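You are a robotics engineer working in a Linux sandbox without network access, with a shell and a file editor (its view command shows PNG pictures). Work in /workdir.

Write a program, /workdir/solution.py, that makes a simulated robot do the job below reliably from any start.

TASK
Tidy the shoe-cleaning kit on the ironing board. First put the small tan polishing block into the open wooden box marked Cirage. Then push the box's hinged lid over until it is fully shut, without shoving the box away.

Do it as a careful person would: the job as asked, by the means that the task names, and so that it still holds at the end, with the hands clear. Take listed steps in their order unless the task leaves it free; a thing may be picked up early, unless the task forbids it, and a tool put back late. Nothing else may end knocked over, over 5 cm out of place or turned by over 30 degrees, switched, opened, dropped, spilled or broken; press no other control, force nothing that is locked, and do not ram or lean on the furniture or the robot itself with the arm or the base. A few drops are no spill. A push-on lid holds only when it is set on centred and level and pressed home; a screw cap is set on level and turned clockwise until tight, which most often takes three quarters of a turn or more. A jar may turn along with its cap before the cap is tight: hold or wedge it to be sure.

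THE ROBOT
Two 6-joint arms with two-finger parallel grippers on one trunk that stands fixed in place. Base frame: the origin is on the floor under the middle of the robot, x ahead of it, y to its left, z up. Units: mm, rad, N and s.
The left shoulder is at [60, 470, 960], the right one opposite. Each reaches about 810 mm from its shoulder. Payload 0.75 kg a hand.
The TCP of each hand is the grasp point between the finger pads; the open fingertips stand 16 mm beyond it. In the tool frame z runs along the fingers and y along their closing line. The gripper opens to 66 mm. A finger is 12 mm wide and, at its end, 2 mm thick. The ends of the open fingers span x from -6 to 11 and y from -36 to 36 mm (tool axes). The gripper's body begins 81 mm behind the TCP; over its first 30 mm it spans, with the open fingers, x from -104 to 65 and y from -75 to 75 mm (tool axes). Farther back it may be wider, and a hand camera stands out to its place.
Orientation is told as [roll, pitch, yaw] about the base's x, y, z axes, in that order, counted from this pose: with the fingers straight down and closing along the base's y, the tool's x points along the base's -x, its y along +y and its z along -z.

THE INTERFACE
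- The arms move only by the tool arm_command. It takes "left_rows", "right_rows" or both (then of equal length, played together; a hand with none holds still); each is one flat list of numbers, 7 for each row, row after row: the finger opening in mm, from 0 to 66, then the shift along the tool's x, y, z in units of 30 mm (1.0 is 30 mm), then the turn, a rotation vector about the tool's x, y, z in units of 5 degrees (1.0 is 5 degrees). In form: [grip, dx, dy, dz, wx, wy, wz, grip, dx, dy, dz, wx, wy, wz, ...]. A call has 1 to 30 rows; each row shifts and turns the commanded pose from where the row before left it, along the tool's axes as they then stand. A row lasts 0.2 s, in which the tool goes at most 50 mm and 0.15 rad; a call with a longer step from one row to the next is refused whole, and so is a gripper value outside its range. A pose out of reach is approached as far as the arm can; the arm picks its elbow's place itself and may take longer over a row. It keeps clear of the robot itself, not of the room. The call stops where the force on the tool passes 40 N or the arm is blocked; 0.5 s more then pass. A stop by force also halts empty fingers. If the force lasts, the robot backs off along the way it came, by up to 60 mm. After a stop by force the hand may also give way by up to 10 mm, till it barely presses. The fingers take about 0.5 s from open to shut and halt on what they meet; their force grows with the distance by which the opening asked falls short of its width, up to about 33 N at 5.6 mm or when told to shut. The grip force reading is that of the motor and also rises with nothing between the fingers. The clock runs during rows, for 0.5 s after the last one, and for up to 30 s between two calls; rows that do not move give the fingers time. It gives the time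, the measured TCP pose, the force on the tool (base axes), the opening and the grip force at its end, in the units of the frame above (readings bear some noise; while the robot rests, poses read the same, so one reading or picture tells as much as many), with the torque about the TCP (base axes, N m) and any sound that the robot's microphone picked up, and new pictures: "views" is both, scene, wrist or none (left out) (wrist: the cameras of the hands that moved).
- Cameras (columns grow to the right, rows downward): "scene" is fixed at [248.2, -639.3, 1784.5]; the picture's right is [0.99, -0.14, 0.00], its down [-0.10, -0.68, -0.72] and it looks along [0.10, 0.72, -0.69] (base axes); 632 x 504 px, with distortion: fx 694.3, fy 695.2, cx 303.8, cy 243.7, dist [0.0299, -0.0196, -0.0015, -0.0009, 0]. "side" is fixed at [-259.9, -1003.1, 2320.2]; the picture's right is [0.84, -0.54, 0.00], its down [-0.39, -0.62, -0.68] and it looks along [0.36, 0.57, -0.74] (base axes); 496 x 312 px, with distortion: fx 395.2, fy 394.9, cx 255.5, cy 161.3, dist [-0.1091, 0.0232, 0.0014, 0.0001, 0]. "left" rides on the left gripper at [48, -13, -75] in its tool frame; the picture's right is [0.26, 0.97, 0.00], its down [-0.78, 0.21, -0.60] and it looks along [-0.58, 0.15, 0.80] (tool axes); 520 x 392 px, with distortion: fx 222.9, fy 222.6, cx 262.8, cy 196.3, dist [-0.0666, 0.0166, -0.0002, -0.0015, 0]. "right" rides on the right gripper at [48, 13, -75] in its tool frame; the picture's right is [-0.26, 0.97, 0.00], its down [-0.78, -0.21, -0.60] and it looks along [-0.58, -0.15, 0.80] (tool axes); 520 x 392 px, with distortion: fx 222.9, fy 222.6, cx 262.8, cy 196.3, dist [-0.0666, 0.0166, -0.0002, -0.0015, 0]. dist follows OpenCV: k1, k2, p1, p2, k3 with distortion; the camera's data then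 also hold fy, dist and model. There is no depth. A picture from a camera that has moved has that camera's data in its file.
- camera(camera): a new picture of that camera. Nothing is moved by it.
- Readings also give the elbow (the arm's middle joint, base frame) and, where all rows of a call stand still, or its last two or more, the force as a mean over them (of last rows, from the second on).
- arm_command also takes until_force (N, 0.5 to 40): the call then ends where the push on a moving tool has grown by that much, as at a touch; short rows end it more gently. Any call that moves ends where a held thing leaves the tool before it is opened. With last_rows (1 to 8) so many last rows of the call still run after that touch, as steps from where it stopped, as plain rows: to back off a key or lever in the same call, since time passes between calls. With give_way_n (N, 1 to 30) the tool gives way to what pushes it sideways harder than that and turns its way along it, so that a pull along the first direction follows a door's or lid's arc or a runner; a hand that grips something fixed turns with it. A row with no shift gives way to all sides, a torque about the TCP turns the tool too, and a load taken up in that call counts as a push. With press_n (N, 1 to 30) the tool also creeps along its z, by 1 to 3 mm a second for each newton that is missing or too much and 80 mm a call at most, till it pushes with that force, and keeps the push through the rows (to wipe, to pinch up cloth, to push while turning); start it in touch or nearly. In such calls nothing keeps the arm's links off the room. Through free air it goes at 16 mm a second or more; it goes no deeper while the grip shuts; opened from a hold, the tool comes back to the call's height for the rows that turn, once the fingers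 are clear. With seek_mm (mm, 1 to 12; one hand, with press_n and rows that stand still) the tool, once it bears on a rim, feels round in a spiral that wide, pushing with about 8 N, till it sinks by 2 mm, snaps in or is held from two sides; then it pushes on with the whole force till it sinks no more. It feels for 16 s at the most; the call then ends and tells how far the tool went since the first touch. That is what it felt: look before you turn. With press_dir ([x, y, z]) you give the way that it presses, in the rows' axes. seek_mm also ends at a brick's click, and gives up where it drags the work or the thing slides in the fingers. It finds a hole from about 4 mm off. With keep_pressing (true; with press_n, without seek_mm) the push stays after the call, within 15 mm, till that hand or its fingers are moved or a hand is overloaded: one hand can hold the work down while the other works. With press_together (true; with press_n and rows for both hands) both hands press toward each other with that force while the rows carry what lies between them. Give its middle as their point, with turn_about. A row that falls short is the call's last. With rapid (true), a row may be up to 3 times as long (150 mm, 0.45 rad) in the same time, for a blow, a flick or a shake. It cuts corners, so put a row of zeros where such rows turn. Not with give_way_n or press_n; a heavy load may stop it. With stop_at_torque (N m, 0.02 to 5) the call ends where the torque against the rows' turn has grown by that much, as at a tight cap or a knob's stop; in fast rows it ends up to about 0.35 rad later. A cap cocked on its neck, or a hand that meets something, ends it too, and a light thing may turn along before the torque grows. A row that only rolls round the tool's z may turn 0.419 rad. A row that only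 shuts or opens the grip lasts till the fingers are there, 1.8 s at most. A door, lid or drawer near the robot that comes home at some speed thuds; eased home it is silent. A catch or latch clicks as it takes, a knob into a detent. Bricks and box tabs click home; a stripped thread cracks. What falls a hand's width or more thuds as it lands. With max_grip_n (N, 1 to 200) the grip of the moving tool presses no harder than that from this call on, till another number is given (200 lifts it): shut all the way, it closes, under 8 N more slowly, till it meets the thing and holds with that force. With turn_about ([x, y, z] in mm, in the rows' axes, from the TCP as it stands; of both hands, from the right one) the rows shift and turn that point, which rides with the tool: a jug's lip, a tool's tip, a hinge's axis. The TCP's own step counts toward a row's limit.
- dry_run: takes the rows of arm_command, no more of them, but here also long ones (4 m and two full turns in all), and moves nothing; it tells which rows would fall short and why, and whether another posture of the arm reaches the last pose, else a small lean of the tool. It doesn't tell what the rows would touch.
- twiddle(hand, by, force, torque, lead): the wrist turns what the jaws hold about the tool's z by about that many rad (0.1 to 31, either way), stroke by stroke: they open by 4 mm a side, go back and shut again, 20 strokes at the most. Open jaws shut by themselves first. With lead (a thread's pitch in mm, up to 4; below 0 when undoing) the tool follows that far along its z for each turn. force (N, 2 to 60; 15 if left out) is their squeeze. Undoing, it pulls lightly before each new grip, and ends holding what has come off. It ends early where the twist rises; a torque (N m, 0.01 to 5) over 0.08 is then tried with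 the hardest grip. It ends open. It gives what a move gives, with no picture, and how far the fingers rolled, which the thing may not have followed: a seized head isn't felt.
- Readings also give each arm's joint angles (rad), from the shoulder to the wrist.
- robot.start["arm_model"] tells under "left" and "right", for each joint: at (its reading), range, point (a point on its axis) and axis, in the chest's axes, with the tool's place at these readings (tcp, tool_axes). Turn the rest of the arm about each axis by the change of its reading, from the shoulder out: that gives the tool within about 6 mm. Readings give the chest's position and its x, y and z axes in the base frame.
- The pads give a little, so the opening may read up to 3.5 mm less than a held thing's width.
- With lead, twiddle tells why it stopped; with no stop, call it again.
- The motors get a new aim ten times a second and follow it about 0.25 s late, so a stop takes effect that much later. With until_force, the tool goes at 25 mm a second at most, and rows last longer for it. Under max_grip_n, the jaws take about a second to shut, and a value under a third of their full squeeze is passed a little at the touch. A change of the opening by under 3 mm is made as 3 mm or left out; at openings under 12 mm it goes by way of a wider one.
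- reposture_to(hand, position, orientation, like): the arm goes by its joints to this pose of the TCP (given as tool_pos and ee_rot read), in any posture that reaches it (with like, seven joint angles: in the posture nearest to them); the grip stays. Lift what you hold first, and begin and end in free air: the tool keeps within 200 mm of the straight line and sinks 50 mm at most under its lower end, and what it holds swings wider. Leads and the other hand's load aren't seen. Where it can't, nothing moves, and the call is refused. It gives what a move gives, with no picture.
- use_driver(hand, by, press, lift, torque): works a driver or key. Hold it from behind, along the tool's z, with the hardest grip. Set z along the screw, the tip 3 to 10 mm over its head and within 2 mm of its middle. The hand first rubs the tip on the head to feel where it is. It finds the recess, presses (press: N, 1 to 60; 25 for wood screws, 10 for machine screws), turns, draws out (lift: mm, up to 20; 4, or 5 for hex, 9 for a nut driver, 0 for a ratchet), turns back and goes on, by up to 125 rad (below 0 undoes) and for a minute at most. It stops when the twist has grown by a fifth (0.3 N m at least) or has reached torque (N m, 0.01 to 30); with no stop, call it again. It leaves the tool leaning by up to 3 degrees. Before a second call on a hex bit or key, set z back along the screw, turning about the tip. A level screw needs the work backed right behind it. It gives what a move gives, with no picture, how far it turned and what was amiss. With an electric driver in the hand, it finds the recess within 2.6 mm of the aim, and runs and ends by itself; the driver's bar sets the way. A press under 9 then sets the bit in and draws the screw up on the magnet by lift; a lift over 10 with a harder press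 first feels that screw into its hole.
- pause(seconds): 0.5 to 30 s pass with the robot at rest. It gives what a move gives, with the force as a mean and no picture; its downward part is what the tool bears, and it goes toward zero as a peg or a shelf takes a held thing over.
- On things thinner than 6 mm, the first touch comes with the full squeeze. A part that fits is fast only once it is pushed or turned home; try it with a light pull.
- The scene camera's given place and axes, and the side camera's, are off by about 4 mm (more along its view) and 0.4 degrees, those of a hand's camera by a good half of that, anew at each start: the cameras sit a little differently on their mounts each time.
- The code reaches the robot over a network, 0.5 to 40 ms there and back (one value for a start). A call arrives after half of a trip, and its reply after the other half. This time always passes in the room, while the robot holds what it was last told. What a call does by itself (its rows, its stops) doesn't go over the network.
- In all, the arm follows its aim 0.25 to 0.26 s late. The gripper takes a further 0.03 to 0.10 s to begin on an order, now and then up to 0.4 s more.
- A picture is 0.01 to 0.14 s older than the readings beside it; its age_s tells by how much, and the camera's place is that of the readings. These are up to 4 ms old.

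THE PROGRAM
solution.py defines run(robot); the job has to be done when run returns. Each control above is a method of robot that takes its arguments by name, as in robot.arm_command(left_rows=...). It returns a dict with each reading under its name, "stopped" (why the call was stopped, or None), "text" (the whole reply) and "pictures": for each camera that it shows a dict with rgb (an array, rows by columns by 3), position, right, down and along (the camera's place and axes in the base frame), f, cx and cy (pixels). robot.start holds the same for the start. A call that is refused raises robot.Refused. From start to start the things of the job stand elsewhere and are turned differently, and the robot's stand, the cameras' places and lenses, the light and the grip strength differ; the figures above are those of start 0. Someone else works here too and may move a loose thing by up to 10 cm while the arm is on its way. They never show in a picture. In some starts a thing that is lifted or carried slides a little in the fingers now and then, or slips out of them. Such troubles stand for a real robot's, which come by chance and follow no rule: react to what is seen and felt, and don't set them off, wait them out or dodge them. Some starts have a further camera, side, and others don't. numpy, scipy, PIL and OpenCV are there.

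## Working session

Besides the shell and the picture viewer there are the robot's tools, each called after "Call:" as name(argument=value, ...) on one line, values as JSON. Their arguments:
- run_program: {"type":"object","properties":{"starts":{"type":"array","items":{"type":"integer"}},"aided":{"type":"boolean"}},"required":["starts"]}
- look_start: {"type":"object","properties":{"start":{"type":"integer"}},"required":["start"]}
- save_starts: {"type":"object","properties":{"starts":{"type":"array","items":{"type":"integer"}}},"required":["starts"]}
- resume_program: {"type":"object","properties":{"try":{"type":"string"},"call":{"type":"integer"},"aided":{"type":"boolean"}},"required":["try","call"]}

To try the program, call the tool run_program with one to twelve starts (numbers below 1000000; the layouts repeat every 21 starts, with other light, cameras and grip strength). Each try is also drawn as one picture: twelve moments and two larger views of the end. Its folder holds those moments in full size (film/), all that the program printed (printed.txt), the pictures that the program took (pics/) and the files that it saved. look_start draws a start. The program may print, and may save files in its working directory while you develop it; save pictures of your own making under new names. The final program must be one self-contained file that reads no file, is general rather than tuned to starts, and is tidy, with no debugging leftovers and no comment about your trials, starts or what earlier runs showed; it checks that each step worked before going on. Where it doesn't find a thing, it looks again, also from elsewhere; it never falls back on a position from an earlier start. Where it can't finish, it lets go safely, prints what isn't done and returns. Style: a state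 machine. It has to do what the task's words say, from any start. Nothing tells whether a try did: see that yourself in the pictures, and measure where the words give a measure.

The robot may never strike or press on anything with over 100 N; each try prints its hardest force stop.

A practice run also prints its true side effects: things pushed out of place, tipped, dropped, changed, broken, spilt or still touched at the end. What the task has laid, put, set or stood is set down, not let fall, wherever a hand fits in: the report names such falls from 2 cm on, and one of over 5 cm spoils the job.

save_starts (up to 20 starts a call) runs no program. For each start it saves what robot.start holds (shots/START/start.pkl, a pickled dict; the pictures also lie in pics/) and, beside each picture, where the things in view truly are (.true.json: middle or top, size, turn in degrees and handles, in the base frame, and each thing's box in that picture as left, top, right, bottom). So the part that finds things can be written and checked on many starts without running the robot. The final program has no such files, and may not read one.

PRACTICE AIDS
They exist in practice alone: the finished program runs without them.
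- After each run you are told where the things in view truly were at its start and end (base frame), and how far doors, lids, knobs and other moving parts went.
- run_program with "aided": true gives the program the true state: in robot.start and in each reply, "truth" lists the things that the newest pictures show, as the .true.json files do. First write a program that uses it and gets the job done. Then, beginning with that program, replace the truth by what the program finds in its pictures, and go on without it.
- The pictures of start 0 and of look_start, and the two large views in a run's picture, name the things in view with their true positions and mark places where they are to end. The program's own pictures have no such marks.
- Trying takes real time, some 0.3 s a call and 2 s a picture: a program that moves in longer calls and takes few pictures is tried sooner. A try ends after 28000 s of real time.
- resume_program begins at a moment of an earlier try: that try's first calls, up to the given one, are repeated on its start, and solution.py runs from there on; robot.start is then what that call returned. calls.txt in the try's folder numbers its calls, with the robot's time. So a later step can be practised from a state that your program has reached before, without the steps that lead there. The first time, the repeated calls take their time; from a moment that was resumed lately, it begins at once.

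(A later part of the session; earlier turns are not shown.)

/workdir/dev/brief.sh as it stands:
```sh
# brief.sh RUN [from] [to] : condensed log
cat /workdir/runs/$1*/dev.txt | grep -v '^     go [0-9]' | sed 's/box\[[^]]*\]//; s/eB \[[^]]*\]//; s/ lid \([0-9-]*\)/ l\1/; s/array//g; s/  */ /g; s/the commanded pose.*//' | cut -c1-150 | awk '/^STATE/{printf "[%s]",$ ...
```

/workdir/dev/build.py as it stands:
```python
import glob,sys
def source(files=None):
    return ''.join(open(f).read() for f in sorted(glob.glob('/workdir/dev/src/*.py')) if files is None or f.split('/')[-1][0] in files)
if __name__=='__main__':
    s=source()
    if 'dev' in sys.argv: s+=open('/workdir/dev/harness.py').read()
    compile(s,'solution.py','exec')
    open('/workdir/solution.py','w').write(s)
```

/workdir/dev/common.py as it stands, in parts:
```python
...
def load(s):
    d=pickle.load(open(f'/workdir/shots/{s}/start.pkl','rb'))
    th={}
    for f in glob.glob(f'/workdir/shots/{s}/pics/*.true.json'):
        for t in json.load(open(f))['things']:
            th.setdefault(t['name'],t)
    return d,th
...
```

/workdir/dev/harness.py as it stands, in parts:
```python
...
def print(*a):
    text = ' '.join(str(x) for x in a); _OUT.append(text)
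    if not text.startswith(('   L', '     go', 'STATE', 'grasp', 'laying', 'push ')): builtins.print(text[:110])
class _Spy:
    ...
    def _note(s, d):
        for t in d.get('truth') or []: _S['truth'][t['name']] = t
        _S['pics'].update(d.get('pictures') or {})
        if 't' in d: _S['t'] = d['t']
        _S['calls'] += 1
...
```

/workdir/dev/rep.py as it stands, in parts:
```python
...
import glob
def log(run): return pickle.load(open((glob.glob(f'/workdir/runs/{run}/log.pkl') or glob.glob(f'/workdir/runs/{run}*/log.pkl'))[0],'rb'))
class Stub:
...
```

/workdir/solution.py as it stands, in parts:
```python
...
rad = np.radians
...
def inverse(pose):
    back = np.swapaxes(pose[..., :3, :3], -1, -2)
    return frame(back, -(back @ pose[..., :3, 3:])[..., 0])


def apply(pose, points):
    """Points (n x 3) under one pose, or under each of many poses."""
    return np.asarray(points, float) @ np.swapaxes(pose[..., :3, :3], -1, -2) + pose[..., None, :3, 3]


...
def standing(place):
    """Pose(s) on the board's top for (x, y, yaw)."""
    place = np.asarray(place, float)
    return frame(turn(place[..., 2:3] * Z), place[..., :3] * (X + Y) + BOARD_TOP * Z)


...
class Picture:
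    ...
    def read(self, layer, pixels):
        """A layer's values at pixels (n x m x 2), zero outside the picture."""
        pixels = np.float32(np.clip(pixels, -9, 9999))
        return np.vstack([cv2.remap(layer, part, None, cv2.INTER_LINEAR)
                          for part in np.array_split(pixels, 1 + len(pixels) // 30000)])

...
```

Call:
run_program(starts=[111,112,113,114,116,117,118,119,120,121,123,125], aided=true)

```text
start 111: the program ran to its end; ended at 137 s after 157 calls; force stops 0; side effects: none; picture: runs/010_start111/film.png
truly, at the start (base frame, mm): felt polishing block middle [334.0, 128.0, 895.0], turned -38.0 degrees; shoe polish box middle [454.0, 242.0, 929.0], turned 148.0 degrees; shoe polish box lid middle [413.0, 177.0, 1039.0], turned to 100.3 degrees (shut 0.0, open 105.0); corks drawer middle [416.0, 416.0, 1316.0], slid to 0.0 (shut 0.0, open 133.0); string drawer middle [543.0, 289.0, 1316.0], slid to 0.0 (shut 0.0, open 133.0); nuts drawer middle [416.0, 416.0, 1466.0], slid to 0.0 (shut 0.0, open 133.0); soap drawer middle [543.0, 289.0, 1466.0], slid to 0.0 (shut 0.0, open 133.0)
truly, at the end (base frame, mm): shoe polish box middle [454.0, 242.0, 929.0], turned 148.0 degrees; shoe polish box lid middle [454.0, 242.0, 983.0], turned to -0.0 degrees (shut 0.0, open 105.0); corks drawer middle [416.0, 416.0, 1316.0], slid to 0.0 (shut 0.0, open 133.0); string drawer middle [543.0, 289.0, 1316.0], slid to 0.0 (shut 0.0, open 133.0); creased napkin middle [634.0, 5.0, 880.0], its own corners [[460.0, 11.0, 880.0], [612.0, -157.0, 883.0], [786.0, -4.0, 880.0], [636.0, 162.0, 881.0]], 100% lying open; pegs drawer middle [670.0, 161.0, 1316.0], slid to 0.0 (shut 0.0, open 133.0)
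truly, parts that move: shoe polish box lid turns from 0 (shut) to 105 (open) degrees: 100.3 at the start, -0 to 100.4 on the way, -0 at the end; corks drawer slides from 0 (shut) to 133 (open) mm: 0 at the start, 0 to 0 on the way, 0 at the end; string drawer slides from 0 (shut) to 133 (open) mm: 0 at the start, 0 to 0 on the way, 0 at the end; nuts drawer slides from 0 (shut) to 133 (open) mm: 0 at the start, 0 to 0 on the way, 0 at the end; soap drawer slides from 0 (shut) to 133 (open) mm: 0 at the start, 0 to 0 on the way, 0 at the end; pegs drawer slides from 0 (shut) to 133 (open) mm: 0 at the start, 0 to 0 on the way, 0 at the end; lids drawer slides from 0 (shut) to 133 (open) mm: 0 at the start, 0 to 0 on the way, 0 at the end; moulds drawer slides from 0 (shut) to 133 (open) mm: 0 at the start, 0 to 0 on the way, 0 at the end
   !! call 147 heard thud
The block is in the box and the lid is shut.
cpu 60 s, sim 136 s, looks 40

start 112: the program ran to its end; ended at 178 s after 146 calls; force stops 0; side effects: none; picture: runs/010_start112/film.png
truly, at the start (base frame, mm): felt polishing block middle [293.0, -268.0, 895.0], turned -21.0 degrees; shoe polish box middle [494.0, -143.0, 929.0], turned -175.0 degrees; shoe polish box lid middle [501.0, -219.0, 1039.0], turned to 100.3 degrees (shut 0.0, open 105.0); pegs drawer middle [538.0, -360.0, 1316.0], slid to 0.0 (shut 0.0, open 133.0); string drawer middle [538.0, -180.0, 1316.0], slid to 0.0 (shut 0.0, open 133.0); moulds drawer middle [538.0, -360.0, 1466.0], slid to 0.0 (shut 0.0, open 133.0); lids drawer middle [538.0, -540.0, 1316.0], slid to 0.0 (shut 0.0, open 133.0); soap drawer middle [538.0, -180.0, 1466.0], slid to 0.0 (shut 0.0, open 133.0); creased napkin middle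 [402.0, -445.0, 880.0], its own corners [[283.0, -318.0, 880.0], [272.0, -544.0, 883.0], [502.0, -559.0, 880.0], [515.0, -335.0, 881.0]], 100% lying open; back kitchen light switch middle [650.0, 310.0, 1193.0], turned to 22.0 degrees (shut -22.0, open 22.0); corks drawer middle [538.0, 0.0, 1316.0], slid to 0.0 (shut 0.0, open 133.0); bay drawer middle [538.0, -540.0, 1466.0], slid to 0.0 (shut 0.0, open 133.0)
truly, at the end (base frame, mm): shoe polish box middle [494.0, -143.0, 929.0], turned -175.0 degrees; shoe polish box lid middle [494.0, -142.0, 983.0], turned to -0.0 degrees (shut 0.0, open 105.0); creased napkin middle [402.0, -445.0, 880.0], its own corners [[283.0, -318.0, 880.0], [272.0, -544.0, 883.0], [502.0, -559.0, 880.0], [515.0, -335.0, 881.0]], 100% lying open; pegs drawer middle [538.0, -360.0, 1316.0], slid to 0.0 (shut 0.0, open 133.0); string drawer middle [538.0, -180.0, 1316.0], slid to 0.0 (shut 0.0, open 133.0); lids drawer middle [538.0, -540.0, 1316.0], slid to 0.0 (shut 0.0, open 133.0); ironing board middle [397.0, -549.0, 439.0], turned -90.0 degrees; back kitchen light switch middle [650.0, 310.0, 1193.0], turned to 22.0 degrees (shut -22.0, open 22.0); moulds drawer middle [538.0, -360.0, 1466.0], slid to 0.0 (shut 0.0, open 133.0); corks drawer middle [538.0, 0.0, 1316.0], slid to 0.0 (shut 0.0, open 133.0); soap drawer middle [538.0, -180.0, 1466.0], slid to 0.0 (shut 0.0, open 133.0); napkin middle [398.0, -710.0, 881.0], its own corners [[289.0, -617.0, 880.0], [290.0, -622.0, 881.0], [296.0, -620.0, 882.0], [300.0, -617.0, 883.0]], 26% lying open
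truly, parts that move: shoe polish box lid turns from 0 (shut) to 105 (open) degrees: 100.3 at the start, -0 to 100.5 on the way, -0 at the end; pegs drawer slides from 0 (shut) to 133 (open) mm: 0 at the start, 0 to 0 on the way, 0 at the end; string drawer slides from 0 (shut) to 133 (open) mm: 0 at the start, 0 to 0 on the way, 0 at the end; moulds drawer slides from 0 (shut) to 133 (open) mm: 0 at the start, 0 to 0 on the way, 0 at the end; lids drawer slides from 0 (shut) to 133 (open) mm: 0 at the start, 0 to 0 on the way, 0 at the end; soap drawer slides from 0 (shut) to 133 (open) mm: 0 at the start, 0 to 0 on the way, 0 at the end; back kitchen light switch turns from -22 (shut) to 22 (open) degrees: 22 at the start, 22 to 22 on the way, 22 at the end; corks drawer slides from 0 (shut) to 133 (open) mm: 0 at the start, 0 to 0 on the way, 0 at the end
   !! call 132 heard thud
The block is in the box and the lid is shut.
cpu 106 s, sim 178 s, looks 37

start 113: the program ran to its end; ended at 107 s after 105 calls; force stops 0; side effects: none; picture: runs/010_start113/film.png
truly, at the start (base frame, mm): felt polishing block middle [315.0, -96.0, 895.0], turned -104.0 degrees; shoe polish box middle [494.0, -110.0, 929.0], turned 25.0 degrees; shoe polish box lid middle [462.0, -41.0, 1039.0], turned to 100.3 degrees (shut 0.0, open 105.0); pegs drawer middle [588.0, -310.0, 1316.0], slid to 0.0 (shut 0.0, open 133.0); string drawer middle [588.0, -130.0, 1316.0], slid to 0.0 (shut 0.0, open 133.0); moulds drawer middle [588.0, -310.0, 1466.0], slid to 0.0 (shut 0.0, open 133.0); creased napkin middle [452.0, -395.0, 880.0], its own corners [[333.0, -268.0, 880.0], [322.0, -494.0, 883.0], [553.0, -508.0, 880.0], [565.0, -285.0, 881.0]],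 100% lying open; soap drawer middle [588.0, -130.0, 1466.0], slid to 0.0 (shut 0.0, open 133.0); back kitchen light switch middle [700.0, 360.0, 1193.0], turned to 22.0 degrees (shut -22.0, open 22.0); lids drawer middle [588.0, -490.0, 1316.0], slid to 0.0 (shut 0.0, open 133.0); corks drawer middle [588.0, 50.0, 1316.0], slid to 0.0 (shut 0.0, open 133.0)
truly, at the end (base frame, mm): shoe polish box middle [494.0, -110.0, 929.0], turned 25.0 degrees; shoe polish box lid middle [494.0, -111.0, 983.0], turned to -0.0 degrees (shut 0.0, open 105.0); string drawer middle [588.0, -130.0, 1316.0], slid to 0.0 (shut 0.0, open 133.0); corks drawer middle [588.0, 50.0, 1316.0], slid to 0.0 (shut 0.0, open 133.0); creased napkin middle [452.0, -395.0, 880.0], its own corners [[333.0, -268.0, 880.0], [322.0, -494.0, 883.0], [553.0, -508.0, 880.0], [565.0, -285.0, 881.0]], 100% lying open; pegs drawer middle [588.0, -310.0, 1316.0], slid to 0.0 (shut 0.0, open 133.0); back kitchen light switch middle [700.0, 360.0, 1193.0], turned to 22.0 degrees (shut -22.0, open 22.0); soap drawer middle [588.0, -130.0, 1466.0], slid to 0.0 (shut 0.0, open 133.0)
truly, parts that move: shoe polish box lid turns from 0 (shut) to 105 (open) degrees: 100.3 at the start, -0 to 100.4 on the way, -0 at the end; pegs drawer slides from 0 (shut) to 133 (open) mm: 0 at the start, 0 to 0 on the way, 0 at the end; string drawer slides from 0 (shut) to 133 (open) mm: 0 at the start, 0 to 0 on the way, 0 at the end; moulds drawer slides from 0 (shut) to 133 (open) mm: 0 at the start, 0 to 0 on the way, 0 at the end; soap drawer slides from 0 (shut) to 133 (open) mm: 0 at the start, 0 to 0 on the way, 0 at the end; back kitchen light switch turns from -22 (shut) to 22 (open) degrees: 22 at the start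, 22 to 22 on the way, 22 at the end; lids drawer slides from 0 (shut) to 133 (open) mm: 0 at the start, 0 to 0 on the way, 0 at the end; corks drawer slides from 0 (shut) to 133 (open) mm: 0 at the start, 0 to 0 on the way, 0 at the end
   !! call 95 heard thud
The block is in the box and the lid is shut.
cpu 53 s, sim 106 s, looks 27

start 114: the program ran to its end; ended at 169 s after 159 calls; force stops 0; side effects: none; picture: runs/010_start114/film.png
truly, at the start (base frame, mm): felt polishing block middle [315.0, 159.0, 895.0], turned -150.0 degrees; shoe polish box middle [426.0, 240.0, 929.0], turned 136.0 degrees; shoe polish box lid middle [373.0, 185.0, 1039.0], turned to 100.3 degrees (shut 0.0, open 105.0); corks drawer middle [416.0, 416.0, 1316.0], slid to 0.0 (shut 0.0, open 133.0); nuts drawer middle [416.0, 416.0, 1466.0], slid to 0.0 (shut 0.0, open 133.0); string drawer middle [543.0, 289.0, 1316.0], slid to 0.0 (shut 0.0, open 133.0); soap drawer middle [543.0, 289.0, 1466.0], slid to 0.0 (shut 0.0, open 133.0)
truly, at the end (base frame, mm): shoe polish box middle [426.0, 240.0, 929.0], turned 136.0 degrees; shoe polish box lid middle [427.0, 240.0, 983.0], turned to -0.0 degrees (shut 0.0, open 105.0); corks drawer middle [416.0, 416.0, 1316.0], slid to 0.0 (shut 0.0, open 133.0); string drawer middle [543.0, 289.0, 1316.0], slid to 0.0 (shut 0.0, open 133.0); pegs drawer middle [670.0, 161.0, 1316.0], slid to 0.0 (shut 0.0, open 133.0); nuts drawer middle [416.0, 416.0, 1466.0], slid to 0.0 (shut 0.0, open 133.0); soap drawer middle [543.0, 289.0, 1466.0], slid to 0.0 (shut 0.0, open 133.0); creased napkin middle [634.0, 5.0, 880.0], its own corners [[460.0, 11.0, 880.0], [612.0, -157.0, 883.0], [786.0, -4.0, 880.0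], [636.0, 162.0, 881.0]], 100% lying open
truly, parts that move: shoe polish box lid turns from 0 (shut) to 105 (open) degrees: 100.3 at the start, -0 to 100.4 on the way, -0 at the end; corks drawer slides from 0 (shut) to 133 (open) mm: 0 at the start, 0 to 0 on the way, 0 at the end; nuts drawer slides from 0 (shut) to 133 (open) mm: 0 at the start, 0 to 0 on the way, 0 at the end; string drawer slides from 0 (shut) to 133 (open) mm: 0 at the start, 0 to 0 on the way, 0 at the end; soap drawer slides from 0 (shut) to 133 (open) mm: 0 at the start, 0 to 0 on the way, 0 at the end; pegs drawer slides from 0 (shut) to 133 (open) mm: 0 at the start, 0 to 0 on the way, 0 at the end; lids drawer slides from 0 (shut) to 133 (open) mm: 0 at the start, 0 to 0 on the way, 0 at the end; moulds drawer slides from 0 (shut) to 133 (open) mm: 0 at the start, 0 to 0 on the way, 0 at the end
The block is in the box and the lid is shut.
cpu 86 s, sim 168 s, looks 40

start 116: the program ran to its end; ended at 119 s after 109 calls; force stops 0; side effects: none; picture: runs/010_start116/film.png
truly, at the start (base frame, mm): felt polishing block middle [387.0, 79.0, 895.0], turned 130.0 degrees; shoe polish box middle [441.0, 256.0, 929.0], turned -90.0 degrees; shoe polish box lid middle [517.0, 256.0, 1039.0], turned to 100.3 degrees (shut 0.0, open 105.0); corks drawer middle [416.0, 416.0, 1316.0], slid to 0.0 (shut 0.0, open 133.0); string drawer middle [543.0, 289.0, 1316.0], slid to 0.0 (shut 0.0, open 133.0); nuts drawer middle [416.0, 416.0, 1466.0], slid to 0.0 (shut 0.0, open 133.0); soap drawer middle [543.0, 289.0, 1466.0], slid to 0.0 (shut 0.0, open 133.0); pegs drawer middle [670.0, 161.0, 1316.0], slid to 0.0 (shut 0.0, open 133.0); back kitchen light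 switch middle [276.0, 714.0, 1193.0], turned to 22.0 degrees (shut -22.0, open 22.0)
truly, at the end (base frame, mm): shoe polish box middle [441.0, 256.0, 929.0], turned -90.0 degrees; shoe polish box lid middle [440.0, 256.0, 983.0], turned to -0.0 degrees (shut 0.0, open 105.0); string drawer middle [543.0, 289.0, 1316.0], slid to 0.0 (shut 0.0, open 133.0); corks drawer middle [416.0, 416.0, 1316.0], slid to 0.0 (shut 0.0, open 133.0); pegs drawer middle [670.0, 161.0, 1316.0], slid to 0.0 (shut 0.0, open 133.0); soap drawer middle [543.0, 289.0, 1466.0], slid to 0.0 (shut 0.0, open 133.0); creased napkin middle [634.0, 5.0, 880.0], its own corners [[460.0, 11.0, 880.0], [612.0, -157.0, 883.0], [786.0, -4.0, 880.0], [636.0, 162.0, 881.0]], 100% lying open; nuts drawer middle [416.0, 416.0, 1466.0], slid to 0.0 (shut 0.0, open 133.0)
truly, parts that move: shoe polish box lid turns from 0 (shut) to 105 (open) degrees: 100.3 at the start, -0 to 100.4 on the way, -0 at the end; corks drawer slides from 0 (shut) to 133 (open) mm: 0 at the start, 0 to 0 on the way, 0 at the end; string drawer slides from 0 (shut) to 133 (open) mm: 0 at the start, 0 to 0 on the way, 0 at the end; nuts drawer slides from 0 (shut) to 133 (open) mm: 0 at the start, 0 to 0 on the way, 0 at the end; soap drawer slides from 0 (shut) to 133 (open) mm: 0 at the start, 0 to 0 on the way, 0 at the end; pegs drawer slides from 0 (shut) to 133 (open) mm: 0 at the start, 0 to 0 on the way, 0 at the end; back kitchen light switch turns from -22 (shut) to 22 (open) degrees: 22 at the start, 22 to 22 on the way, 22 at the end; lids drawer slides from 0 (shut) to 133 (open) mm: 0 at the start, 0 to 0 on the way, 0 at the end
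   !! call 99 heard thud
The block is in the box and the lid is shut.
cpu 59 s, sim 119 s, looks 27

start 117: the program ran to its end; ended at 129 s after 129 calls; force stops 0; side effects: none; picture: runs/010_start117/film.png
truly, at the start (base frame, mm): felt polishing block middle [365.0, 74.0, 895.0], turned -172.0 degrees; shoe polish box middle [491.0, 232.0, 929.0], turned -20.0 degrees; shoe polish box lid middle [517.0, 304.0, 1039.0], turned to 100.3 degrees (shut 0.0, open 105.0); corks drawer middle [380.0, 380.0, 1316.0], slid to 0.0 (shut 0.0, open 133.0); string drawer middle [508.0, 253.0, 1316.0], slid to 0.0 (shut 0.0, open 133.0); nuts drawer middle [380.0, 380.0, 1466.0], slid to 0.0 (shut 0.0, open 133.0); soap drawer middle [508.0, 253.0, 1466.0], slid to 0.0 (shut 0.0, open 133.0); pegs drawer middle [635.0, 126.0, 1316.0], slid to 0.0 (shut 0.0, open 133.0)
truly, at the end (base frame, mm): shoe polish box middle [491.0, 232.0, 929.0], turned -20.0 degrees; shoe polish box lid middle [490.0, 231.0, 983.0], turned to -0.0 degrees (shut 0.0, open 105.0); corks drawer middle [380.0, 380.0, 1316.0], slid to 0.0 (shut 0.0, open 133.0); string drawer middle [508.0, 253.0, 1316.0], slid to 0.0 (shut 0.0, open 133.0); back kitchen light switch middle [241.0, 679.0, 1193.0], turned to 22.0 degrees (shut -22.0, open 22.0); nuts drawer middle [380.0, 380.0, 1466.0], slid to 0.0 (shut 0.0, open 133.0); pegs drawer middle [635.0, 126.0, 1316.0], slid to 0.0 (shut 0.0, open 133.0)
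truly, parts that move: shoe polish box lid turns from 0 (shut) to 105 (open) degrees: 100.3 at the start, -0 to 100.4 on the way, -0 at the end; corks drawer slides from 0 (shut) to 133 (open) mm: 0 at the start, 0 to 0 on the way, 0 at the end; string drawer slides from 0 (shut) to 133 (open) mm: 0 at the start, 0 to 0 on the way, 0 at the end; nuts drawer slides from 0 (shut) to 133 (open) mm: 0 at the start, 0 to 0 on the way, 0 at the end; soap drawer slides from 0 (shut) to 133 (open) mm: 0 at the start, 0 to 0 on the way, 0 at the end; pegs drawer slides from 0 (shut) to 133 (open) mm: 0 at the start, 0 to 0 on the way, 0 at the end; lids drawer slides from 0 (shut) to 133 (open) mm: 0 at the start, 0 to 0 on the way, 0 at the end; moulds drawer slides from 0 (shut) to 133 (open) mm: 0 at the start, 0 to 0 on the way, 0 at the end
   !! call 119 heard thud
The block is in the box and the lid is shut.
cpu 55 s, sim 129 s, looks 33

start 118: the program ran to its end; ended at 173 s after 135 calls; force stops 0; side effects: none; picture: runs/010_start118/film.png
truly, at the start (base frame, mm): felt polishing block middle [436.0, -114.0, 895.0], turned 138.0 degrees; shoe polish box middle [479.0, 14.0, 929.0], turned 6.0 degrees; shoe polish box lid middle [471.0, 90.0, 1039.0], turned to 100.3 degrees (shut 0.0, open 105.0); napkin middle [448.0, -560.0, 881.0], its own corners [[340.0, -466.0, 880.0], [340.0, -471.0, 881.0], [346.0, -470.0, 882.0], [350.0, -467.0, 883.0]], 26% lying open; lids drawer middle [588.0, -390.0, 1316.0], slid to 0.0 (shut 0.0, open 133.0); radish drawer middle [588.0, -570.0, 1316.0], slid to 0.0 (shut 0.0, open 133.0); creased napkin middle [452.0, -295.0, 880.0], its own corners [[333.0, -168.0, 880.0], [322.0, -394.0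, 883.0], [553.0, -408.0, 880.0], [565.0, -185.0, 881.0]], 100% lying open; ironing board middle [447.0, -399.0, 439.0], turned -90.0 degrees; back kitchen light switch middle [700.0, 460.0, 1193.0], turned to 22.0 degrees (shut -22.0, open 22.0); pegs drawer middle [588.0, -210.0, 1316.0], slid to 0.0 (shut 0.0, open 133.0); bay drawer middle [588.0, -390.0, 1466.0], slid to 0.0 (shut 0.0, open 133.0); leek drawer middle [588.0, -750.0, 1316.0], slid to 0.0 (shut 0.0, open 133.0); thyme drawer middle [588.0, -570.0, 1466.0], slid to 0.0 (shut 0.0, open 133.0)
truly, at the end (base frame, mm): shoe polish box middle [479.0, 14.0, 929.0], turned 6.0 degrees; shoe polish box lid middle [479.0, 13.0, 983.0], turned to -0.0 degrees (shut 0.0, open 105.0); creased napkin middle [452.0, -295.0, 880.0], its own corners [[333.0, -168.0, 880.0], [322.0, -394.0, 883.0], [553.0, -408.0, 880.0], [565.0, -185.0, 881.0]], 100% lying open; back kitchen light switch middle [700.0, 460.0, 1193.0], turned to 22.0 degrees (shut -22.0, open 22.0); string drawer middle [588.0, -30.0, 1316.0], slid to 0.0 (shut 0.0, open 133.0); corks drawer middle [588.0, 150.0, 1316.0], slid to 0.0 (shut 0.0, open 133.0)
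truly, parts that move: shoe polish box lid turns from 0 (shut) to 105 (open) degrees: 100.3 at the start, -0 to 100.5 on the way, -0 at the end; lids drawer slides from 0 (shut) to 133 (open) mm: 0 at the start, 0 to 0 on the way, 0 at the end; radish drawer slides from 0 (shut) to 133 (open) mm: 0 at the start, 0 to 0 on the way, 0 at the end; back kitchen light switch turns from -22 (shut) to 22 (open) degrees: 22 at the start, 22 to 22 on the way, 22 at the end; pegs drawer slides from 0 (shut) to 133 (open) mm: 0 at the start, 0 to 0 on the way, 0 at the end; bay drawer slides from 0 (shut) to 133 (open) mm: 0 at the start, 0 to 0 on the way, 0 at the end; leek drawer slides from 0 (shut) to 133 (open) mm: 0 at the start, 0 to 0 on the way, 0 at the end; thyme drawer slides from 0 (shut) to 133 (open) mm: 0 at the start, 0 to 0 on the way, 0 at the end
survey: the block is not where it was
   !! call 125 heard thud
The block is in the box and the lid is shut.
cpu 106 s, sim 173 s, looks 34

start 119: the program ran to its end; ended at 280 s after 206 calls; force stops 0; side effects: none; picture: runs/010_start119/film.png
truly, at the start (base frame, mm): felt polishing block middle [347.0, -27.0, 895.0], turned 34.0 degrees; shoe polish box middle [492.0, -12.0, 929.0], turned -88.0 degrees; shoe polish box lid middle [568.0, -9.0, 1039.0], turned to 100.3 degrees (shut 0.0, open 105.0); napkin middle [448.0, -560.0, 881.0], its own corners [[340.0, -466.0, 880.0], [340.0, -471.0, 881.0], [346.0, -470.0, 882.0], [350.0, -467.0, 883.0]], 26% lying open; lids drawer middle [588.0, -390.0, 1316.0], slid to 0.0 (shut 0.0, open 133.0); radish drawer middle [588.0, -570.0, 1316.0], slid to 0.0 (shut 0.0, open 133.0); creased napkin middle [452.0, -295.0, 880.0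], its own corners [[333.0, -168.0, 880.0], [322.0, -394.0, 883.0], [553.0, -408.0, 880.0], [565.0, -185.0, 881.0]], 100% lying open; ironing board middle [447.0, -399.0, 439.0], turned -90.0 degrees; pegs drawer middle [588.0, -210.0, 1316.0], slid to 0.0 (shut 0.0, open 133.0); leek drawer middle [588.0, -750.0, 1316.0], slid to 0.0 (shut 0.0, open 133.0); bay drawer middle [588.0, -390.0, 1466.0], slid to 0.0 (shut 0.0, open 133.0)
truly, at the end (base frame, mm): shoe polish box middle [492.0, -12.0, 929.0], turned -88.0 degrees; shoe polish box lid middle [491.0, -12.0, 983.0], turned to -0.0 degrees (shut 0.0, open 105.0); creased napkin middle [452.0, -295.0, 880.0], its own corners [[333.0, -168.0, 880.0], [322.0, -394.0, 883.0], [553.0, -408.0, 880.0], [565.0, -185.0, 881.0]], 100% lying open; ironing board middle [447.0, -399.0, 439.0], turned -90.0 degrees; pegs drawer middle [588.0, -210.0, 1316.0], slid to 0.0 (shut 0.0, open 133.0); lids drawer middle [588.0, -390.0, 1316.0], slid to 0.0 (shut 0.0, open 133.0); string drawer middle [588.0, -30.0, 1316.0], slid to 0.0 (shut 0.0, open 133.0); napkin middle [448.0, -560.0, 881.0], its own corners [[340.0, -466.0, 880.0], [340.0, -471.0, 881.0], [346.0, -470.0, 882.0], [350.0, -467.0, 883.0]], 26% lying open; moulds drawer middle [588.0, -210.0, 1466.0], slid to 0.0 (shut 0.0, open 133.0)
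truly, parts that move: shoe polish box lid turns from 0 (shut) to 105 (open) degrees: 100.3 at the start, -0 to 101.1 on the way, -0 at the end; lids drawer slides from 0 (shut) to 133 (open) mm: 0 at the start, 0 to 0 on the way, 0 at the end; radish drawer slides from 0 (shut) to 133 (open) mm: 0 at the start, 0 to 0 on the way, 0 at the end; pegs drawer slides from 0 (shut) to 133 (open) mm: 0 at the start, 0 to 0 on the way, 0 at the end; leek drawer slides from 0 (shut) to 133 (open) mm: 0 at the start, 0 to 0 on the way, 0 at the end; bay drawer slides from 0 (shut) to 133 (open) mm: 0 at the start, 0 to 0 on the way, 0 at the end; string drawer slides from 0 (shut) to 133 (open) mm: 0 at the start, 0 to 0 on the way, 0 at the end; moulds drawer slides from 0 (shut) to 133 (open) mm: 0 at the start, 0 to 0 on the way, 0 at the end
carry_block: the arm stopped: stopped in row 5 (right hand): the held thing left the tool; the commanded pose 
carry_block: the block is sliding out of the fingers
   !! call 192 heard thud
The block is in the box and the lid is shut.
cpu 176 s, sim 280 s, looks 50

start 120: the program ran to its end; ended at 145 s after 150 calls; force stops 0; side effects: none; picture: runs/010_start120/film.png
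truly, at the start (base frame, mm): felt polishing block middle [371.0, 134.0, 895.0], turned 164.0 degrees; shoe polish box middle [519.0, 249.0, 929.0], turned 161.0 degrees; shoe polish box lid middle [494.0, 177.0, 1039.0], turned to 100.3 degrees (shut 0.0, open 105.0); corks drawer middle [416.0, 416.0, 1316.0], slid to 0.0 (shut 0.0, open 133.0); string drawer middle [543.0, 289.0, 1316.0], slid to 0.0 (shut 0.0, open 133.0); nuts drawer middle [416.0, 416.0, 1466.0], slid to 0.0 (shut 0.0, open 133.0); soap drawer middle [543.0, 289.0, 1466.0], slid to 0.0 (shut 0.0, open 133.0); pegs drawer middle [670.0, 161.0, 1316.0], slid to 0.0 (shut 0.0, open 133.0); sewing box middle [518.0, 362.0, 1600.0], turned -43.0 degrees
truly, at the end (base frame, mm): shoe polish box middle [519.0, 249.0, 929.0], turned 161.0 degrees; shoe polish box lid middle [519.0, 250.0, 983.0], turned to -0.0 degrees (shut 0.0, open 105.0); corks drawer middle [416.0, 416.0, 1316.0], slid to 0.0 (shut 0.0, open 133.0); string drawer middle [543.0, 289.0, 1316.0], slid to 0.0 (shut 0.0, open 133.0); pegs drawer middle [670.0, 161.0, 1316.0], slid to 0.0 (shut 0.0, open 133.0); creased napkin middle [634.0, 5.0, 880.0], its own corners [[460.0, 11.0, 880.0], [612.0, -157.0, 883.0], [786.0, -4.0, 880.0], [636.0, 162.0, 881.0]], 100% lying open; nuts drawer middle [416.0, 416.0, 1466.0], slid to 0.0 (shut 0.0, open 133.0); soap drawer middle [543.0, 289.0, 1466.0], slid to 0.0 (shut 0.0, open 133.0)
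truly, parts that move: shoe polish box lid turns from 0 (shut) to 105 (open) degrees: 100.3 at the start, -0 to 100.4 on the way, -0 at the end; corks drawer slides from 0 (shut) to 133 (open) mm: 0 at the start, 0 to 0 on the way, 0 at the end; string drawer slides from 0 (shut) to 133 (open) mm: 0 at the start, 0 to 0 on the way, 0 at the end; nuts drawer slides from 0 (shut) to 133 (open) mm: 0 at the start, 0 to 0 on the way, 0 at the end; soap drawer slides from 0 (shut) to 133 (open) mm: 0 at the start, 0 to 0 on the way, 0 at the end; pegs drawer slides from 0 (shut) to 133 (open) mm: 0 at the start, 0 to 0 on the way, 0 at the end; back kitchen light switch turns from -22 (shut) to 22 (open) degrees: 22 at the start, 22 to 22 on the way, 22 at the end
   !! call 140 heard thud
The block is in the box and the lid is shut.
cpu 66 s, sim 145 s, looks 38

start 121: the program ran to its end; ended at 172 s after 174 calls; force stops 0; side effects: none; picture: runs/010_start121/film.png
truly, at the start (base frame, mm): felt polishing block middle [352.0, 85.0, 895.0], turned -3.0 degrees; shoe polish box middle [513.0, 157.0, 929.0], turned 105.0 degrees; shoe polish box lid middle [440.0, 137.0, 1039.0], turned to 100.3 degrees (shut 0.0, open 105.0); corks drawer middle [451.0, 380.0, 1316.0], slid to 0.0 (shut 0.0, open 133.0); string drawer middle [578.0, 253.0, 1316.0], slid to 0.0 (shut 0.0, open 133.0); nuts drawer middle [451.0, 380.0, 1466.0], slid to 0.0 (shut 0.0, open 133.0); soap drawer middle [578.0, 253.0, 1466.0], slid to 0.0 (shut 0.0, open 133.0)
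truly, at the end (base frame, mm): shoe polish box middle [513.0, 157.0, 929.0], turned 105.0 degrees; shoe polish box lid middle [514.0, 157.0, 983.0], turned to -0.0 degrees (shut 0.0, open 105.0); string drawer middle [578.0, 253.0, 1316.0], slid to 0.0 (shut 0.0, open 133.0); corks drawer middle [451.0, 380.0, 1316.0], slid to 0.0 (shut 0.0, open 133.0); pegs drawer middle [706.0, 126.0, 1316.0], slid to 0.0 (shut 0.0, open 133.0); creased napkin middle [669.0, -30.0, 880.0], its own corners [[496.0, -24.0, 880.0], [647.0, -192.0, 883.0], [821.0, -40.0, 880.0], [672.0, 127.0, 881.0]], 100% lying open; soap drawer middle [578.0, 253.0, 1466.0], slid to 0.0 (shut 0.0, open 133.0)
truly, parts that move: shoe polish box lid turns from 0 (shut) to 105 (open) degrees: 100.3 at the start, -0 to 100.4 on the way, -0 at the end; corks drawer slides from 0 (shut) to 133 (open) mm: 0 at the start, 0 to 0 on the way, 0 at the end; string drawer slides from 0 (shut) to 133 (open) mm: 0 at the start, 0 to 0 on the way, 0 at the end; nuts drawer slides from 0 (shut) to 133 (open) mm: 0 at the start, 0 to 0 on the way, 0 at the end; soap drawer slides from 0 (shut) to 133 (open) mm: 0 at the start, 0 to 0 on the way, 0 at the end; pegs drawer slides from 0 (shut) to 133 (open) mm: 0 at the start, 0 to 0 on the way, 0 at the end; lids drawer slides from 0 (shut) to 133 (open) mm: 0 at the start, 0 to 0 on the way, 0 at the end; moulds drawer slides from 0 (shut) to 133 (open) mm: 0 at the start, 0 to 0 on the way, 0 at the end
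   !! call 160 heard thud
The block is in the box and the lid is shut.
cpu 82 s, sim 171 s, looks 44

start 123: the program ran to its end; ended at 133 s after 129 calls; force stops 0; side effects: none; picture: runs/010_start123/film.png
truly, at the start (base frame, mm): felt polishing block middle [325.0, 71.0, 895.0], turned -126.0 degrees; shoe polish box middle [453.0, 235.0, 929.0], turned -158.0 degrees; shoe polish box lid middle [481.0, 164.0, 1039.0], turned to 100.3 degrees (shut 0.0, open 105.0); corks drawer middle [380.0, 380.0, 1316.0], slid to 0.0 (shut 0.0, open 133.0); string drawer middle [508.0, 253.0, 1316.0], slid to 0.0 (shut 0.0, open 133.0); nuts drawer middle [380.0, 380.0, 1466.0], slid to 0.0 (shut 0.0, open 133.0); soap drawer middle [508.0, 253.0, 1466.0], slid to 0.0 (shut 0.0, open 133.0); pegs drawer middle [635.0, 126.0, 1316.0], slid to 0.0 (shut 0.0, open 133.0)
truly, at the end (base frame, mm): shoe polish box middle [453.0, 235.0, 929.0], turned -158.0 degrees; shoe polish box lid middle [452.0, 235.0, 983.0], turned to -0.0 degrees (shut 0.0, open 105.0); corks drawer middle [380.0, 380.0, 1316.0], slid to 0.0 (shut 0.0, open 133.0); string drawer middle [508.0, 253.0, 1316.0], slid to 0.0 (shut 0.0, open 133.0); nuts drawer middle [380.0, 380.0, 1466.0], slid to 0.0 (shut 0.0, open 133.0); pegs drawer middle [635.0, 126.0, 1316.0], slid to 0.0 (shut 0.0, open 133.0); soap drawer middle [508.0, 253.0, 1466.0], slid to 0.0 (shut 0.0, open 133.0)
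truly, parts that move: shoe polish box lid turns from 0 (shut) to 105 (open) degrees: 100.3 at the start, -0 to 100.4 on the way, -0 at the end; corks drawer slides from 0 (shut) to 133 (open) mm: 0 at the start, 0 to 0 on the way, 0 at the end; string drawer slides from 0 (shut) to 133 (open) mm: 0 at the start, 0 to 0 on the way, 0 at the end; nuts drawer slides from 0 (shut) to 133 (open) mm: 0 at the start, 0 to 0 on the way, 0 at the end; soap drawer slides from 0 (shut) to 133 (open) mm: 0 at the start, 0 to 0 on the way, 0 at the end; pegs drawer slides from 0 (shut) to 133 (open) mm: 0 at the start, 0 to 0 on the way, 0 at the end; moulds drawer slides from 0 (shut) to 133 (open) mm: 0 at the start, 0 to 0 on the way, 0 at the end; lids drawer slides from 0 (shut) to 133 (open) mm: 0 at the start, 0 to 0 on the way, 0 at the end
   !! call 115 heard thud
The block is in the box and the lid is shut.
cpu 63 s, sim 133 s, looks 33

start 125: the program ran to its end; ended at 194 s after 147 calls; force stops 0; side effects: none; picture: runs/010_start125/film.png
truly, at the start (base frame, mm): felt polishing block middle [307.0, 27.0, 895.0], turned 108.0 degrees; shoe polish box middle [475.0, -17.0, 929.0], turned 117.0 degrees; shoe polish box lid middle [407.0, -52.0, 1039.0], turned to 100.3 degrees (shut 0.0, open 105.0); napkin middle [448.0, -560.0, 881.0], its own corners [[340.0, -466.0, 880.0], [340.0, -471.0, 881.0], [346.0, -470.0, 882.0], [350.0, -467.0, 883.0]], 26% lying open; lids drawer middle [588.0, -390.0, 1316.0], slid to 0.0 (shut 0.0, open 133.0); radish drawer middle [588.0, -570.0, 1316.0], slid to 0.0 (shut 0.0, open 133.0); creased napkin middle [452.0, -295.0, 880.0], its own corners [[333.0, -168.0, 880.0], [322.0, -394.0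, 883.0], [553.0, -408.0, 880.0], [565.0, -185.0, 881.0]], 100% lying open; ironing board middle [447.0, -399.0, 439.0], turned -90.0 degrees; pegs drawer middle [588.0, -210.0, 1316.0], slid to 0.0 (shut 0.0, open 133.0); bay drawer middle [588.0, -390.0, 1466.0], slid to 0.0 (shut 0.0, open 133.0); leek drawer middle [588.0, -750.0, 1316.0], slid to 0.0 (shut 0.0, open 133.0); spice jar middle [594.0, -390.0, 1466.0], turned -90.0 degrees; thyme drawer middle [588.0, -570.0, 1466.0], slid to 0.0 (shut 0.0, open 133.0); spice jar middle [594.0, -570.0, 1466.0], turned -90.0 degrees
truly, at the end (base frame, mm): shoe polish box middle [473.0, -12.0, 929.0], turned 119.0 degrees; shoe polish box lid middle [473.0, -12.0, 983.0], turned to -0.0 degrees (shut 0.0, open 105.0); napkin middle [448.0, -560.0, 881.0], its own corners [[340.0, -466.0, 880.0], [340.0, -471.0, 881.0], [346.0, -470.0, 882.0], [350.0, -467.0, 883.0]], 26% lying open; lids drawer middle [588.0, -390.0, 1316.0], slid to 0.0 (shut 0.0, open 133.0); radish drawer middle [588.0, -570.0, 1316.0], slid to 0.0 (shut 0.0, open 133.0); string drawer middle [588.0, -30.0, 1316.0], slid to 0.0 (shut 0.0, open 133.0); corks drawer middle [588.0, 150.0, 1316.0], slid to 0.0 (shut 0.0, open 133.0); creased napkin middle [452.0, -295.0, 880.0], its own corners [[333.0, -168.0, 880.0], [322.0, -394.0, 883.0], [553.0, -408.0, 880.0], [565.0, -185.0, 881.0]], 100% lying open; ironing board middle [447.0, -399.0, 439.0], turned -90.0 degrees; pegs drawer middle [588.0, -210.0, 1316.0], slid to 0.0 (shut 0.0, open 133.0); bay drawer middle [588.0, -390.0, 1466.0], slid to 0.0 (shut 0.0, open 133.0); leek drawer middle [588.0, -750.0, 1316.0], slid to 0.0 (shut 0.0, open 133.0); spice jar middle [594.0, -390.0, 1466.0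], turned -90.0 degrees; thyme drawer middle [588.0, -570.0, 1466.0], slid to 0.0 (shut 0.0, open 133.0); spice jar middle [594.0, -570.0, 1466.0], turned -90.0 degrees
truly, parts that move: shoe polish box lid turns from 0 (shut) to 105 (open) degrees: 100.3 at the start, -0 to 101 on the way, -0 at the end; lids drawer slides from 0 (shut) to 133 (open) mm: 0 at the start, 0 to 0 on the way, 0 at the end; radish drawer slides from 0 (shut) to 133 (open) mm: 0 at the start, 0 to 0 on the way, 0 at the end; pegs drawer slides from 0 (shut) to 133 (open) mm: 0 at the start, 0 to 0 on the way, 0 at the end; bay drawer slides from 0 (shut) to 133 (open) mm: 0 at the start, 0 to 0 on the way, 0 at the end; leek drawer slides from 0 (shut) to 133 (open) mm: 0 at the start, 0 to 0 on the way, 0 at the end; thyme drawer slides from 0 (shut) to 133 (open) mm: 0 at the start, 0 to 0 on the way, 0 at the end; corks drawer slides from 0 (shut) to 133 (open) mm: 0 at the start, 0 to 0 on the way, 0 at the end
   !! call 137 heard thud
The block is in the box and the lid is shut.
cpu 121 s, sim 194 s, looks 37
```

```bash
cd /workdir/dev; python -c "
from build import source
print('solution is dev build of src:', open('/workdir/solution.py').read()==source()+open('harness.py').read())"
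cat > t_sum.py <<'E'
from rep import *
import os,re
for p in sorted(glob.glob('/workdir/runs/'+sys.argv[1]+'_*')):
    G=log(os.path.basename(p)); Ls=G['looks']; txt=open(p+'/dev.txt').read()
    B=[L['truth']['shoe polish box'] for L in Ls if 'shoe polish box' in L['truth']]
    out=os.path.basename(p)[9:]+' side%d'%('side' in G['start']['pictures'])
    if B:
        b=B[-1]; k=Ls[-1]['truth']['felt polishing block']
        out+=' blk in box %s tilt %s'%(apply(inverse(standing([*b['centre'][:2],rad(b['yaw'])])),[k['centre']])[0].round().astype(int).tolist(),k['tilt'])
        out+=' box moves '+str([(i,round(float(np.linalg.norm(np.subtract(B[i]['centre'],B[i-1]['centre'])))),B[i]['yaw']-B[i-1]['yaw']) for i in range(1,len(B)) if B[i]['centre']!=B[i-1]['centre'] or B[i]['yaw']!=B[i-1]['yaw']])
    print(out,'inside',re.findall(r'go inside (\S+)',txt),'arms',''.join(s[0] for s in re.findall(r'grasp (\w+)',txt)),'pushes',txt.count('STATE push_lid'))
E
OMP_NUM_THREADS=1 python t_sum.py 010; cat ../runs/010_start125/dev.txt | sed 's/blk\[[^]]*\]//; s/  */ /g' | cut -c1-170 | grep -v '^ go [0-9]' | sed -n 16,44p
```

```text
solution is dev build of src: True
111 side1 blk in box [-7, 0, 22] tilt 0 box moves [] inside ['0.97'] arms lll pushes 1
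112 side1 blk in box [-4, -4, 22] tilt 0 box moves [] inside ['0.97'] arms rrr pushes 1
113 side1 blk in box [6, 3, 22] tilt 0 box moves [] inside ['1.00'] arms rrr pushes 1
114 side1 blk in box [-7, -4, 22] tilt 0 box moves [] inside ['0.96'] arms lll pushes 1
116 side1 blk in box [-9, 3, 22] tilt 0 box moves [] inside ['0.87'] arms lll pushes 1
117 side1 blk in box [-13, 3, 22] tilt 0 box moves [] inside ['0.78'] arms lll pushes 1
118 side1 blk in box [48, 8, 22] tilt 0 box moves [] inside ['1.00'] arms rrrr pushes 1
119 side1 blk in box [-1, 9, 46] tilt 90 box moves [] inside ['0.79'] arms rrrrr pushes 1
120 side1 blk in box [-3, -6, 22] tilt 0 box moves [] inside ['0.94'] arms lll pushes 1
121 side1 blk in box [-18, 2, 22] tilt 0 box moves [] inside ['0.94'] arms lll pushes 1
123 side1 blk in box [-18, 1, 22] tilt 0 box moves [] inside ['0.97'] arms lll pushes 1
125 side1 blk in box [-4, 5, 22] tilt 0 box moves [(22, 5, 2.0)] inside ['0.78'] arms lll pushes 1
 L5 c20 t67 box[51:57/81:86/75:95] lid 100 eB [-4.6 3.5 -0.2] tl 100 eK [-0.4 2.4 0. ] tilt 0/0 d 0.9 F 19
STATE take_block
 L6 c24 t70 box[17:25/84:91/74:97] lid 100 eB [-4.5 3.6 -0.2] tl 100 eK [-1.4 2.6 0. ] tilt 0/0 d 2.1 F 5
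 L7 c28 t74 box[21:28/85:92/76:99] lid 100 eB [-4.7 4.1 -0.3] tl 100 eK [-2.2 2.9 0. ] tilt 0/0 d 0.7 F 11
 L8 c33 t79 box[33:39/82:87/78:98] lid 100 eB [-5.1 3.7 -0.1] tl 100 eK [-2. 1.9 -0.8] tilt 1/0 held [-13.2 0.2 12.2] w 49.0 d 1.2 F 10
STATE carry_block
laying 31.360367915343605 [ 11.6 -5.6 0.5 0.1 0.3 1.1 -19.5 0.5 0.3 0.5]
 L9 c37 t99 box[44:46/85:90/80:108] lid 100 eB [-5.2 3.5 -0. ] tl 100 eK [-3.5 0.9 -2.3] tilt 14/11 held [-14. 0.3 13. ] w 49.0 d 2.6 F 8
 L10 c41 t108 box[94:102/94:99/80:107] lid 101 eB [-4.9 2.7 0.2] tl 100 eK [-4.5 -0.3 -1.6] tilt 29/24 held [-14.7 -0.5 13.2] w 49.0 d 2.6 F 8
 L11 c45 t117 box[71:78/84:92/85:109] lid 101 eB [-5. 2.7 0.2] tl 100 eK [-7.4 1.1 -3. ] tilt 49/37 held [-14.6 -1.2 17.4] w 49.0 d 1.2 F 8
 L12 c49 t125 box[59:63/91:95/85:105] lid 100 eB [-5.5 2. 0.2] tl 100 eK [-7.1 0.5 -1.6] tilt 54/47 held [-14.1 -0.9 17.9] w 49.0 d 0.5 F 14
 L13 c53 t128 box[100:107/88:94/66:82] lid 100 eB [-6.1 2. 0.1] tl 100 eK [-6.2 -2. -0.6] tilt 51/45 held [-13.1 -0.9 15.3] w 49.0 d 1.2 F 18
 L14 c57 t131 box[54:58/88:95/46:51] lid 99 eB [-6.2 1.9 -0.1] tl 100 eK [-6.8 -3.4 -3.3] tilt 48/43 held [-14.4 -0.6 16.5] w 49.0 d 3.3 F 18
 L15 c61 t134 box[72:89/82:89/36:39] lid 99 eB [-6. 2.6 0.5] tl 100 eK [-6.5 -3.2 -6.2] tilt 37/36 held [-14.4 -0.6 16.5] w 49.0 d 3.5 F 26
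 L16 c65 t136 box[46:52/80:87/42:44] lid 99 eB [-5.9 2.7 -0. ] tl 100 eK [-7.2 -1.5 -8.2] tilt 39/52 held [-14.4 -0.6 16.5] w 49.0 d 4.7 F 27
 L17 c69 t138 box[46:50/80:87/39:42] lid 99 eB [-5.9 2.6 0.1] tl 100 eK [-7.3 -1.7 -7.9] tilt 40/52 held [-14.4 -0.6 16.5] w 49.0 d 0.4 F 34
STATE lower_block
 L18 c73 t141 box[60:66/76:82/42:44] lid 100 eB [-5.4 2.3 0.1] tl 100 eK [-5.1 -2.1 -8.6] tilt 32/44 held [-14.4 -0.6 16.5] w 49.0 d 1.0 F 33
 L19 c77 t144 box[72:77/74:81/40:43] lid 100 eB [-5.5 2.3 0.3] tl 100 eK [-4.1 -1.4 -9. ] tilt 27/39 held [-14.4 -0.6 16.5] w 49.0 d 0.7 F 19
 L20 c81 t146 box[46:52/69:74/41:44] lid 100 eB [-6.2 2.7 0.2] tl 100 eK [-5. -2.6 -9.2] tilt 21/33 held [-14.4 -0.6 16.5] w 49.0 d 1.8 F 4
 L21 c87 t152 box[3:5/69:74/48:51] lid 100 eB [-5.6 3.3 0.1] tl 100 eK [-5.1 -1.2 -8.6] tilt 15/28 held [-14.4 -0.6 16.5] w 49.0 d 0.7 F 26
STATE release_block
 L22 c92 t157 box[73:84/74:81/44:48] lid 100 eB [-5.6 1.3 -1. ] tl 101 d 1.7 F 36
 L23 c96 t158 box[91:96/82:90/47:49] lid 100 eB [-5.5 2.2 -0.9] tl 101 d 2.5 F 34
STATE look_around
 L24 c101 t162 box[122:128/89:96/60:80] lid 100 eB [-5.4 2.4 -0.6] tl 101 d 2.6 F 29
 L25 c105 t164 box[199:222/95:102/79:100] lid 101 eB [-5.1 1.8 -0.5] tl 101 d 2.3 F 26
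 L26 c109 t166 box[135:141/95:102/83:105] lid 100 eB [-5.1 2. -0.7] tl 101 d 3.3 F 23
 go inside 0.78
```

```bash
cd /workdir/dev; ls ../shots/*/start.pkl | wc -l; python - <<'E'
import pickle,glob
print('without side:',[p.split('/')[-2] for p in glob.glob('/workdir/shots/*/start.pkl') if 'side' not in pickle.load(open(p,'rb'))['pictures']])
E
OMP_NUM_THREADS=1 python rep.py 010_start125 '[11,14,15,16,19,21]' - 3; grep -o 'L[0-9]* c[0-9]*\|blk\[[^]]*\]' ../runs/010_start125/dev.txt | tr '\n' ' ' | cut -c250-800
```

```text
40
without side: []
lk[42:47] L10 c41 blk[36:42] L11 c45 blk[48:58] L12 c49 blk[50:64] L13 c53 blk[35:47] L14 c57 blk[38:50] L15 c61 blk[31:37] L16 c65 blk[26:35] L17 c69 blk[26:34] L18 c73 blk[10:18] L19 c77 blk[0:0] L20 c81 blk[0:0] L21 c87 blk[0:0] L22 c92 L23 c96 L24 c101 L25 c105 L26 c109 L27 c112 L28 c116 L29 c120 L30 c124 L31 c128 L32 c132 L33 c136 L34 c140 L35 c144 L36 c147 
```

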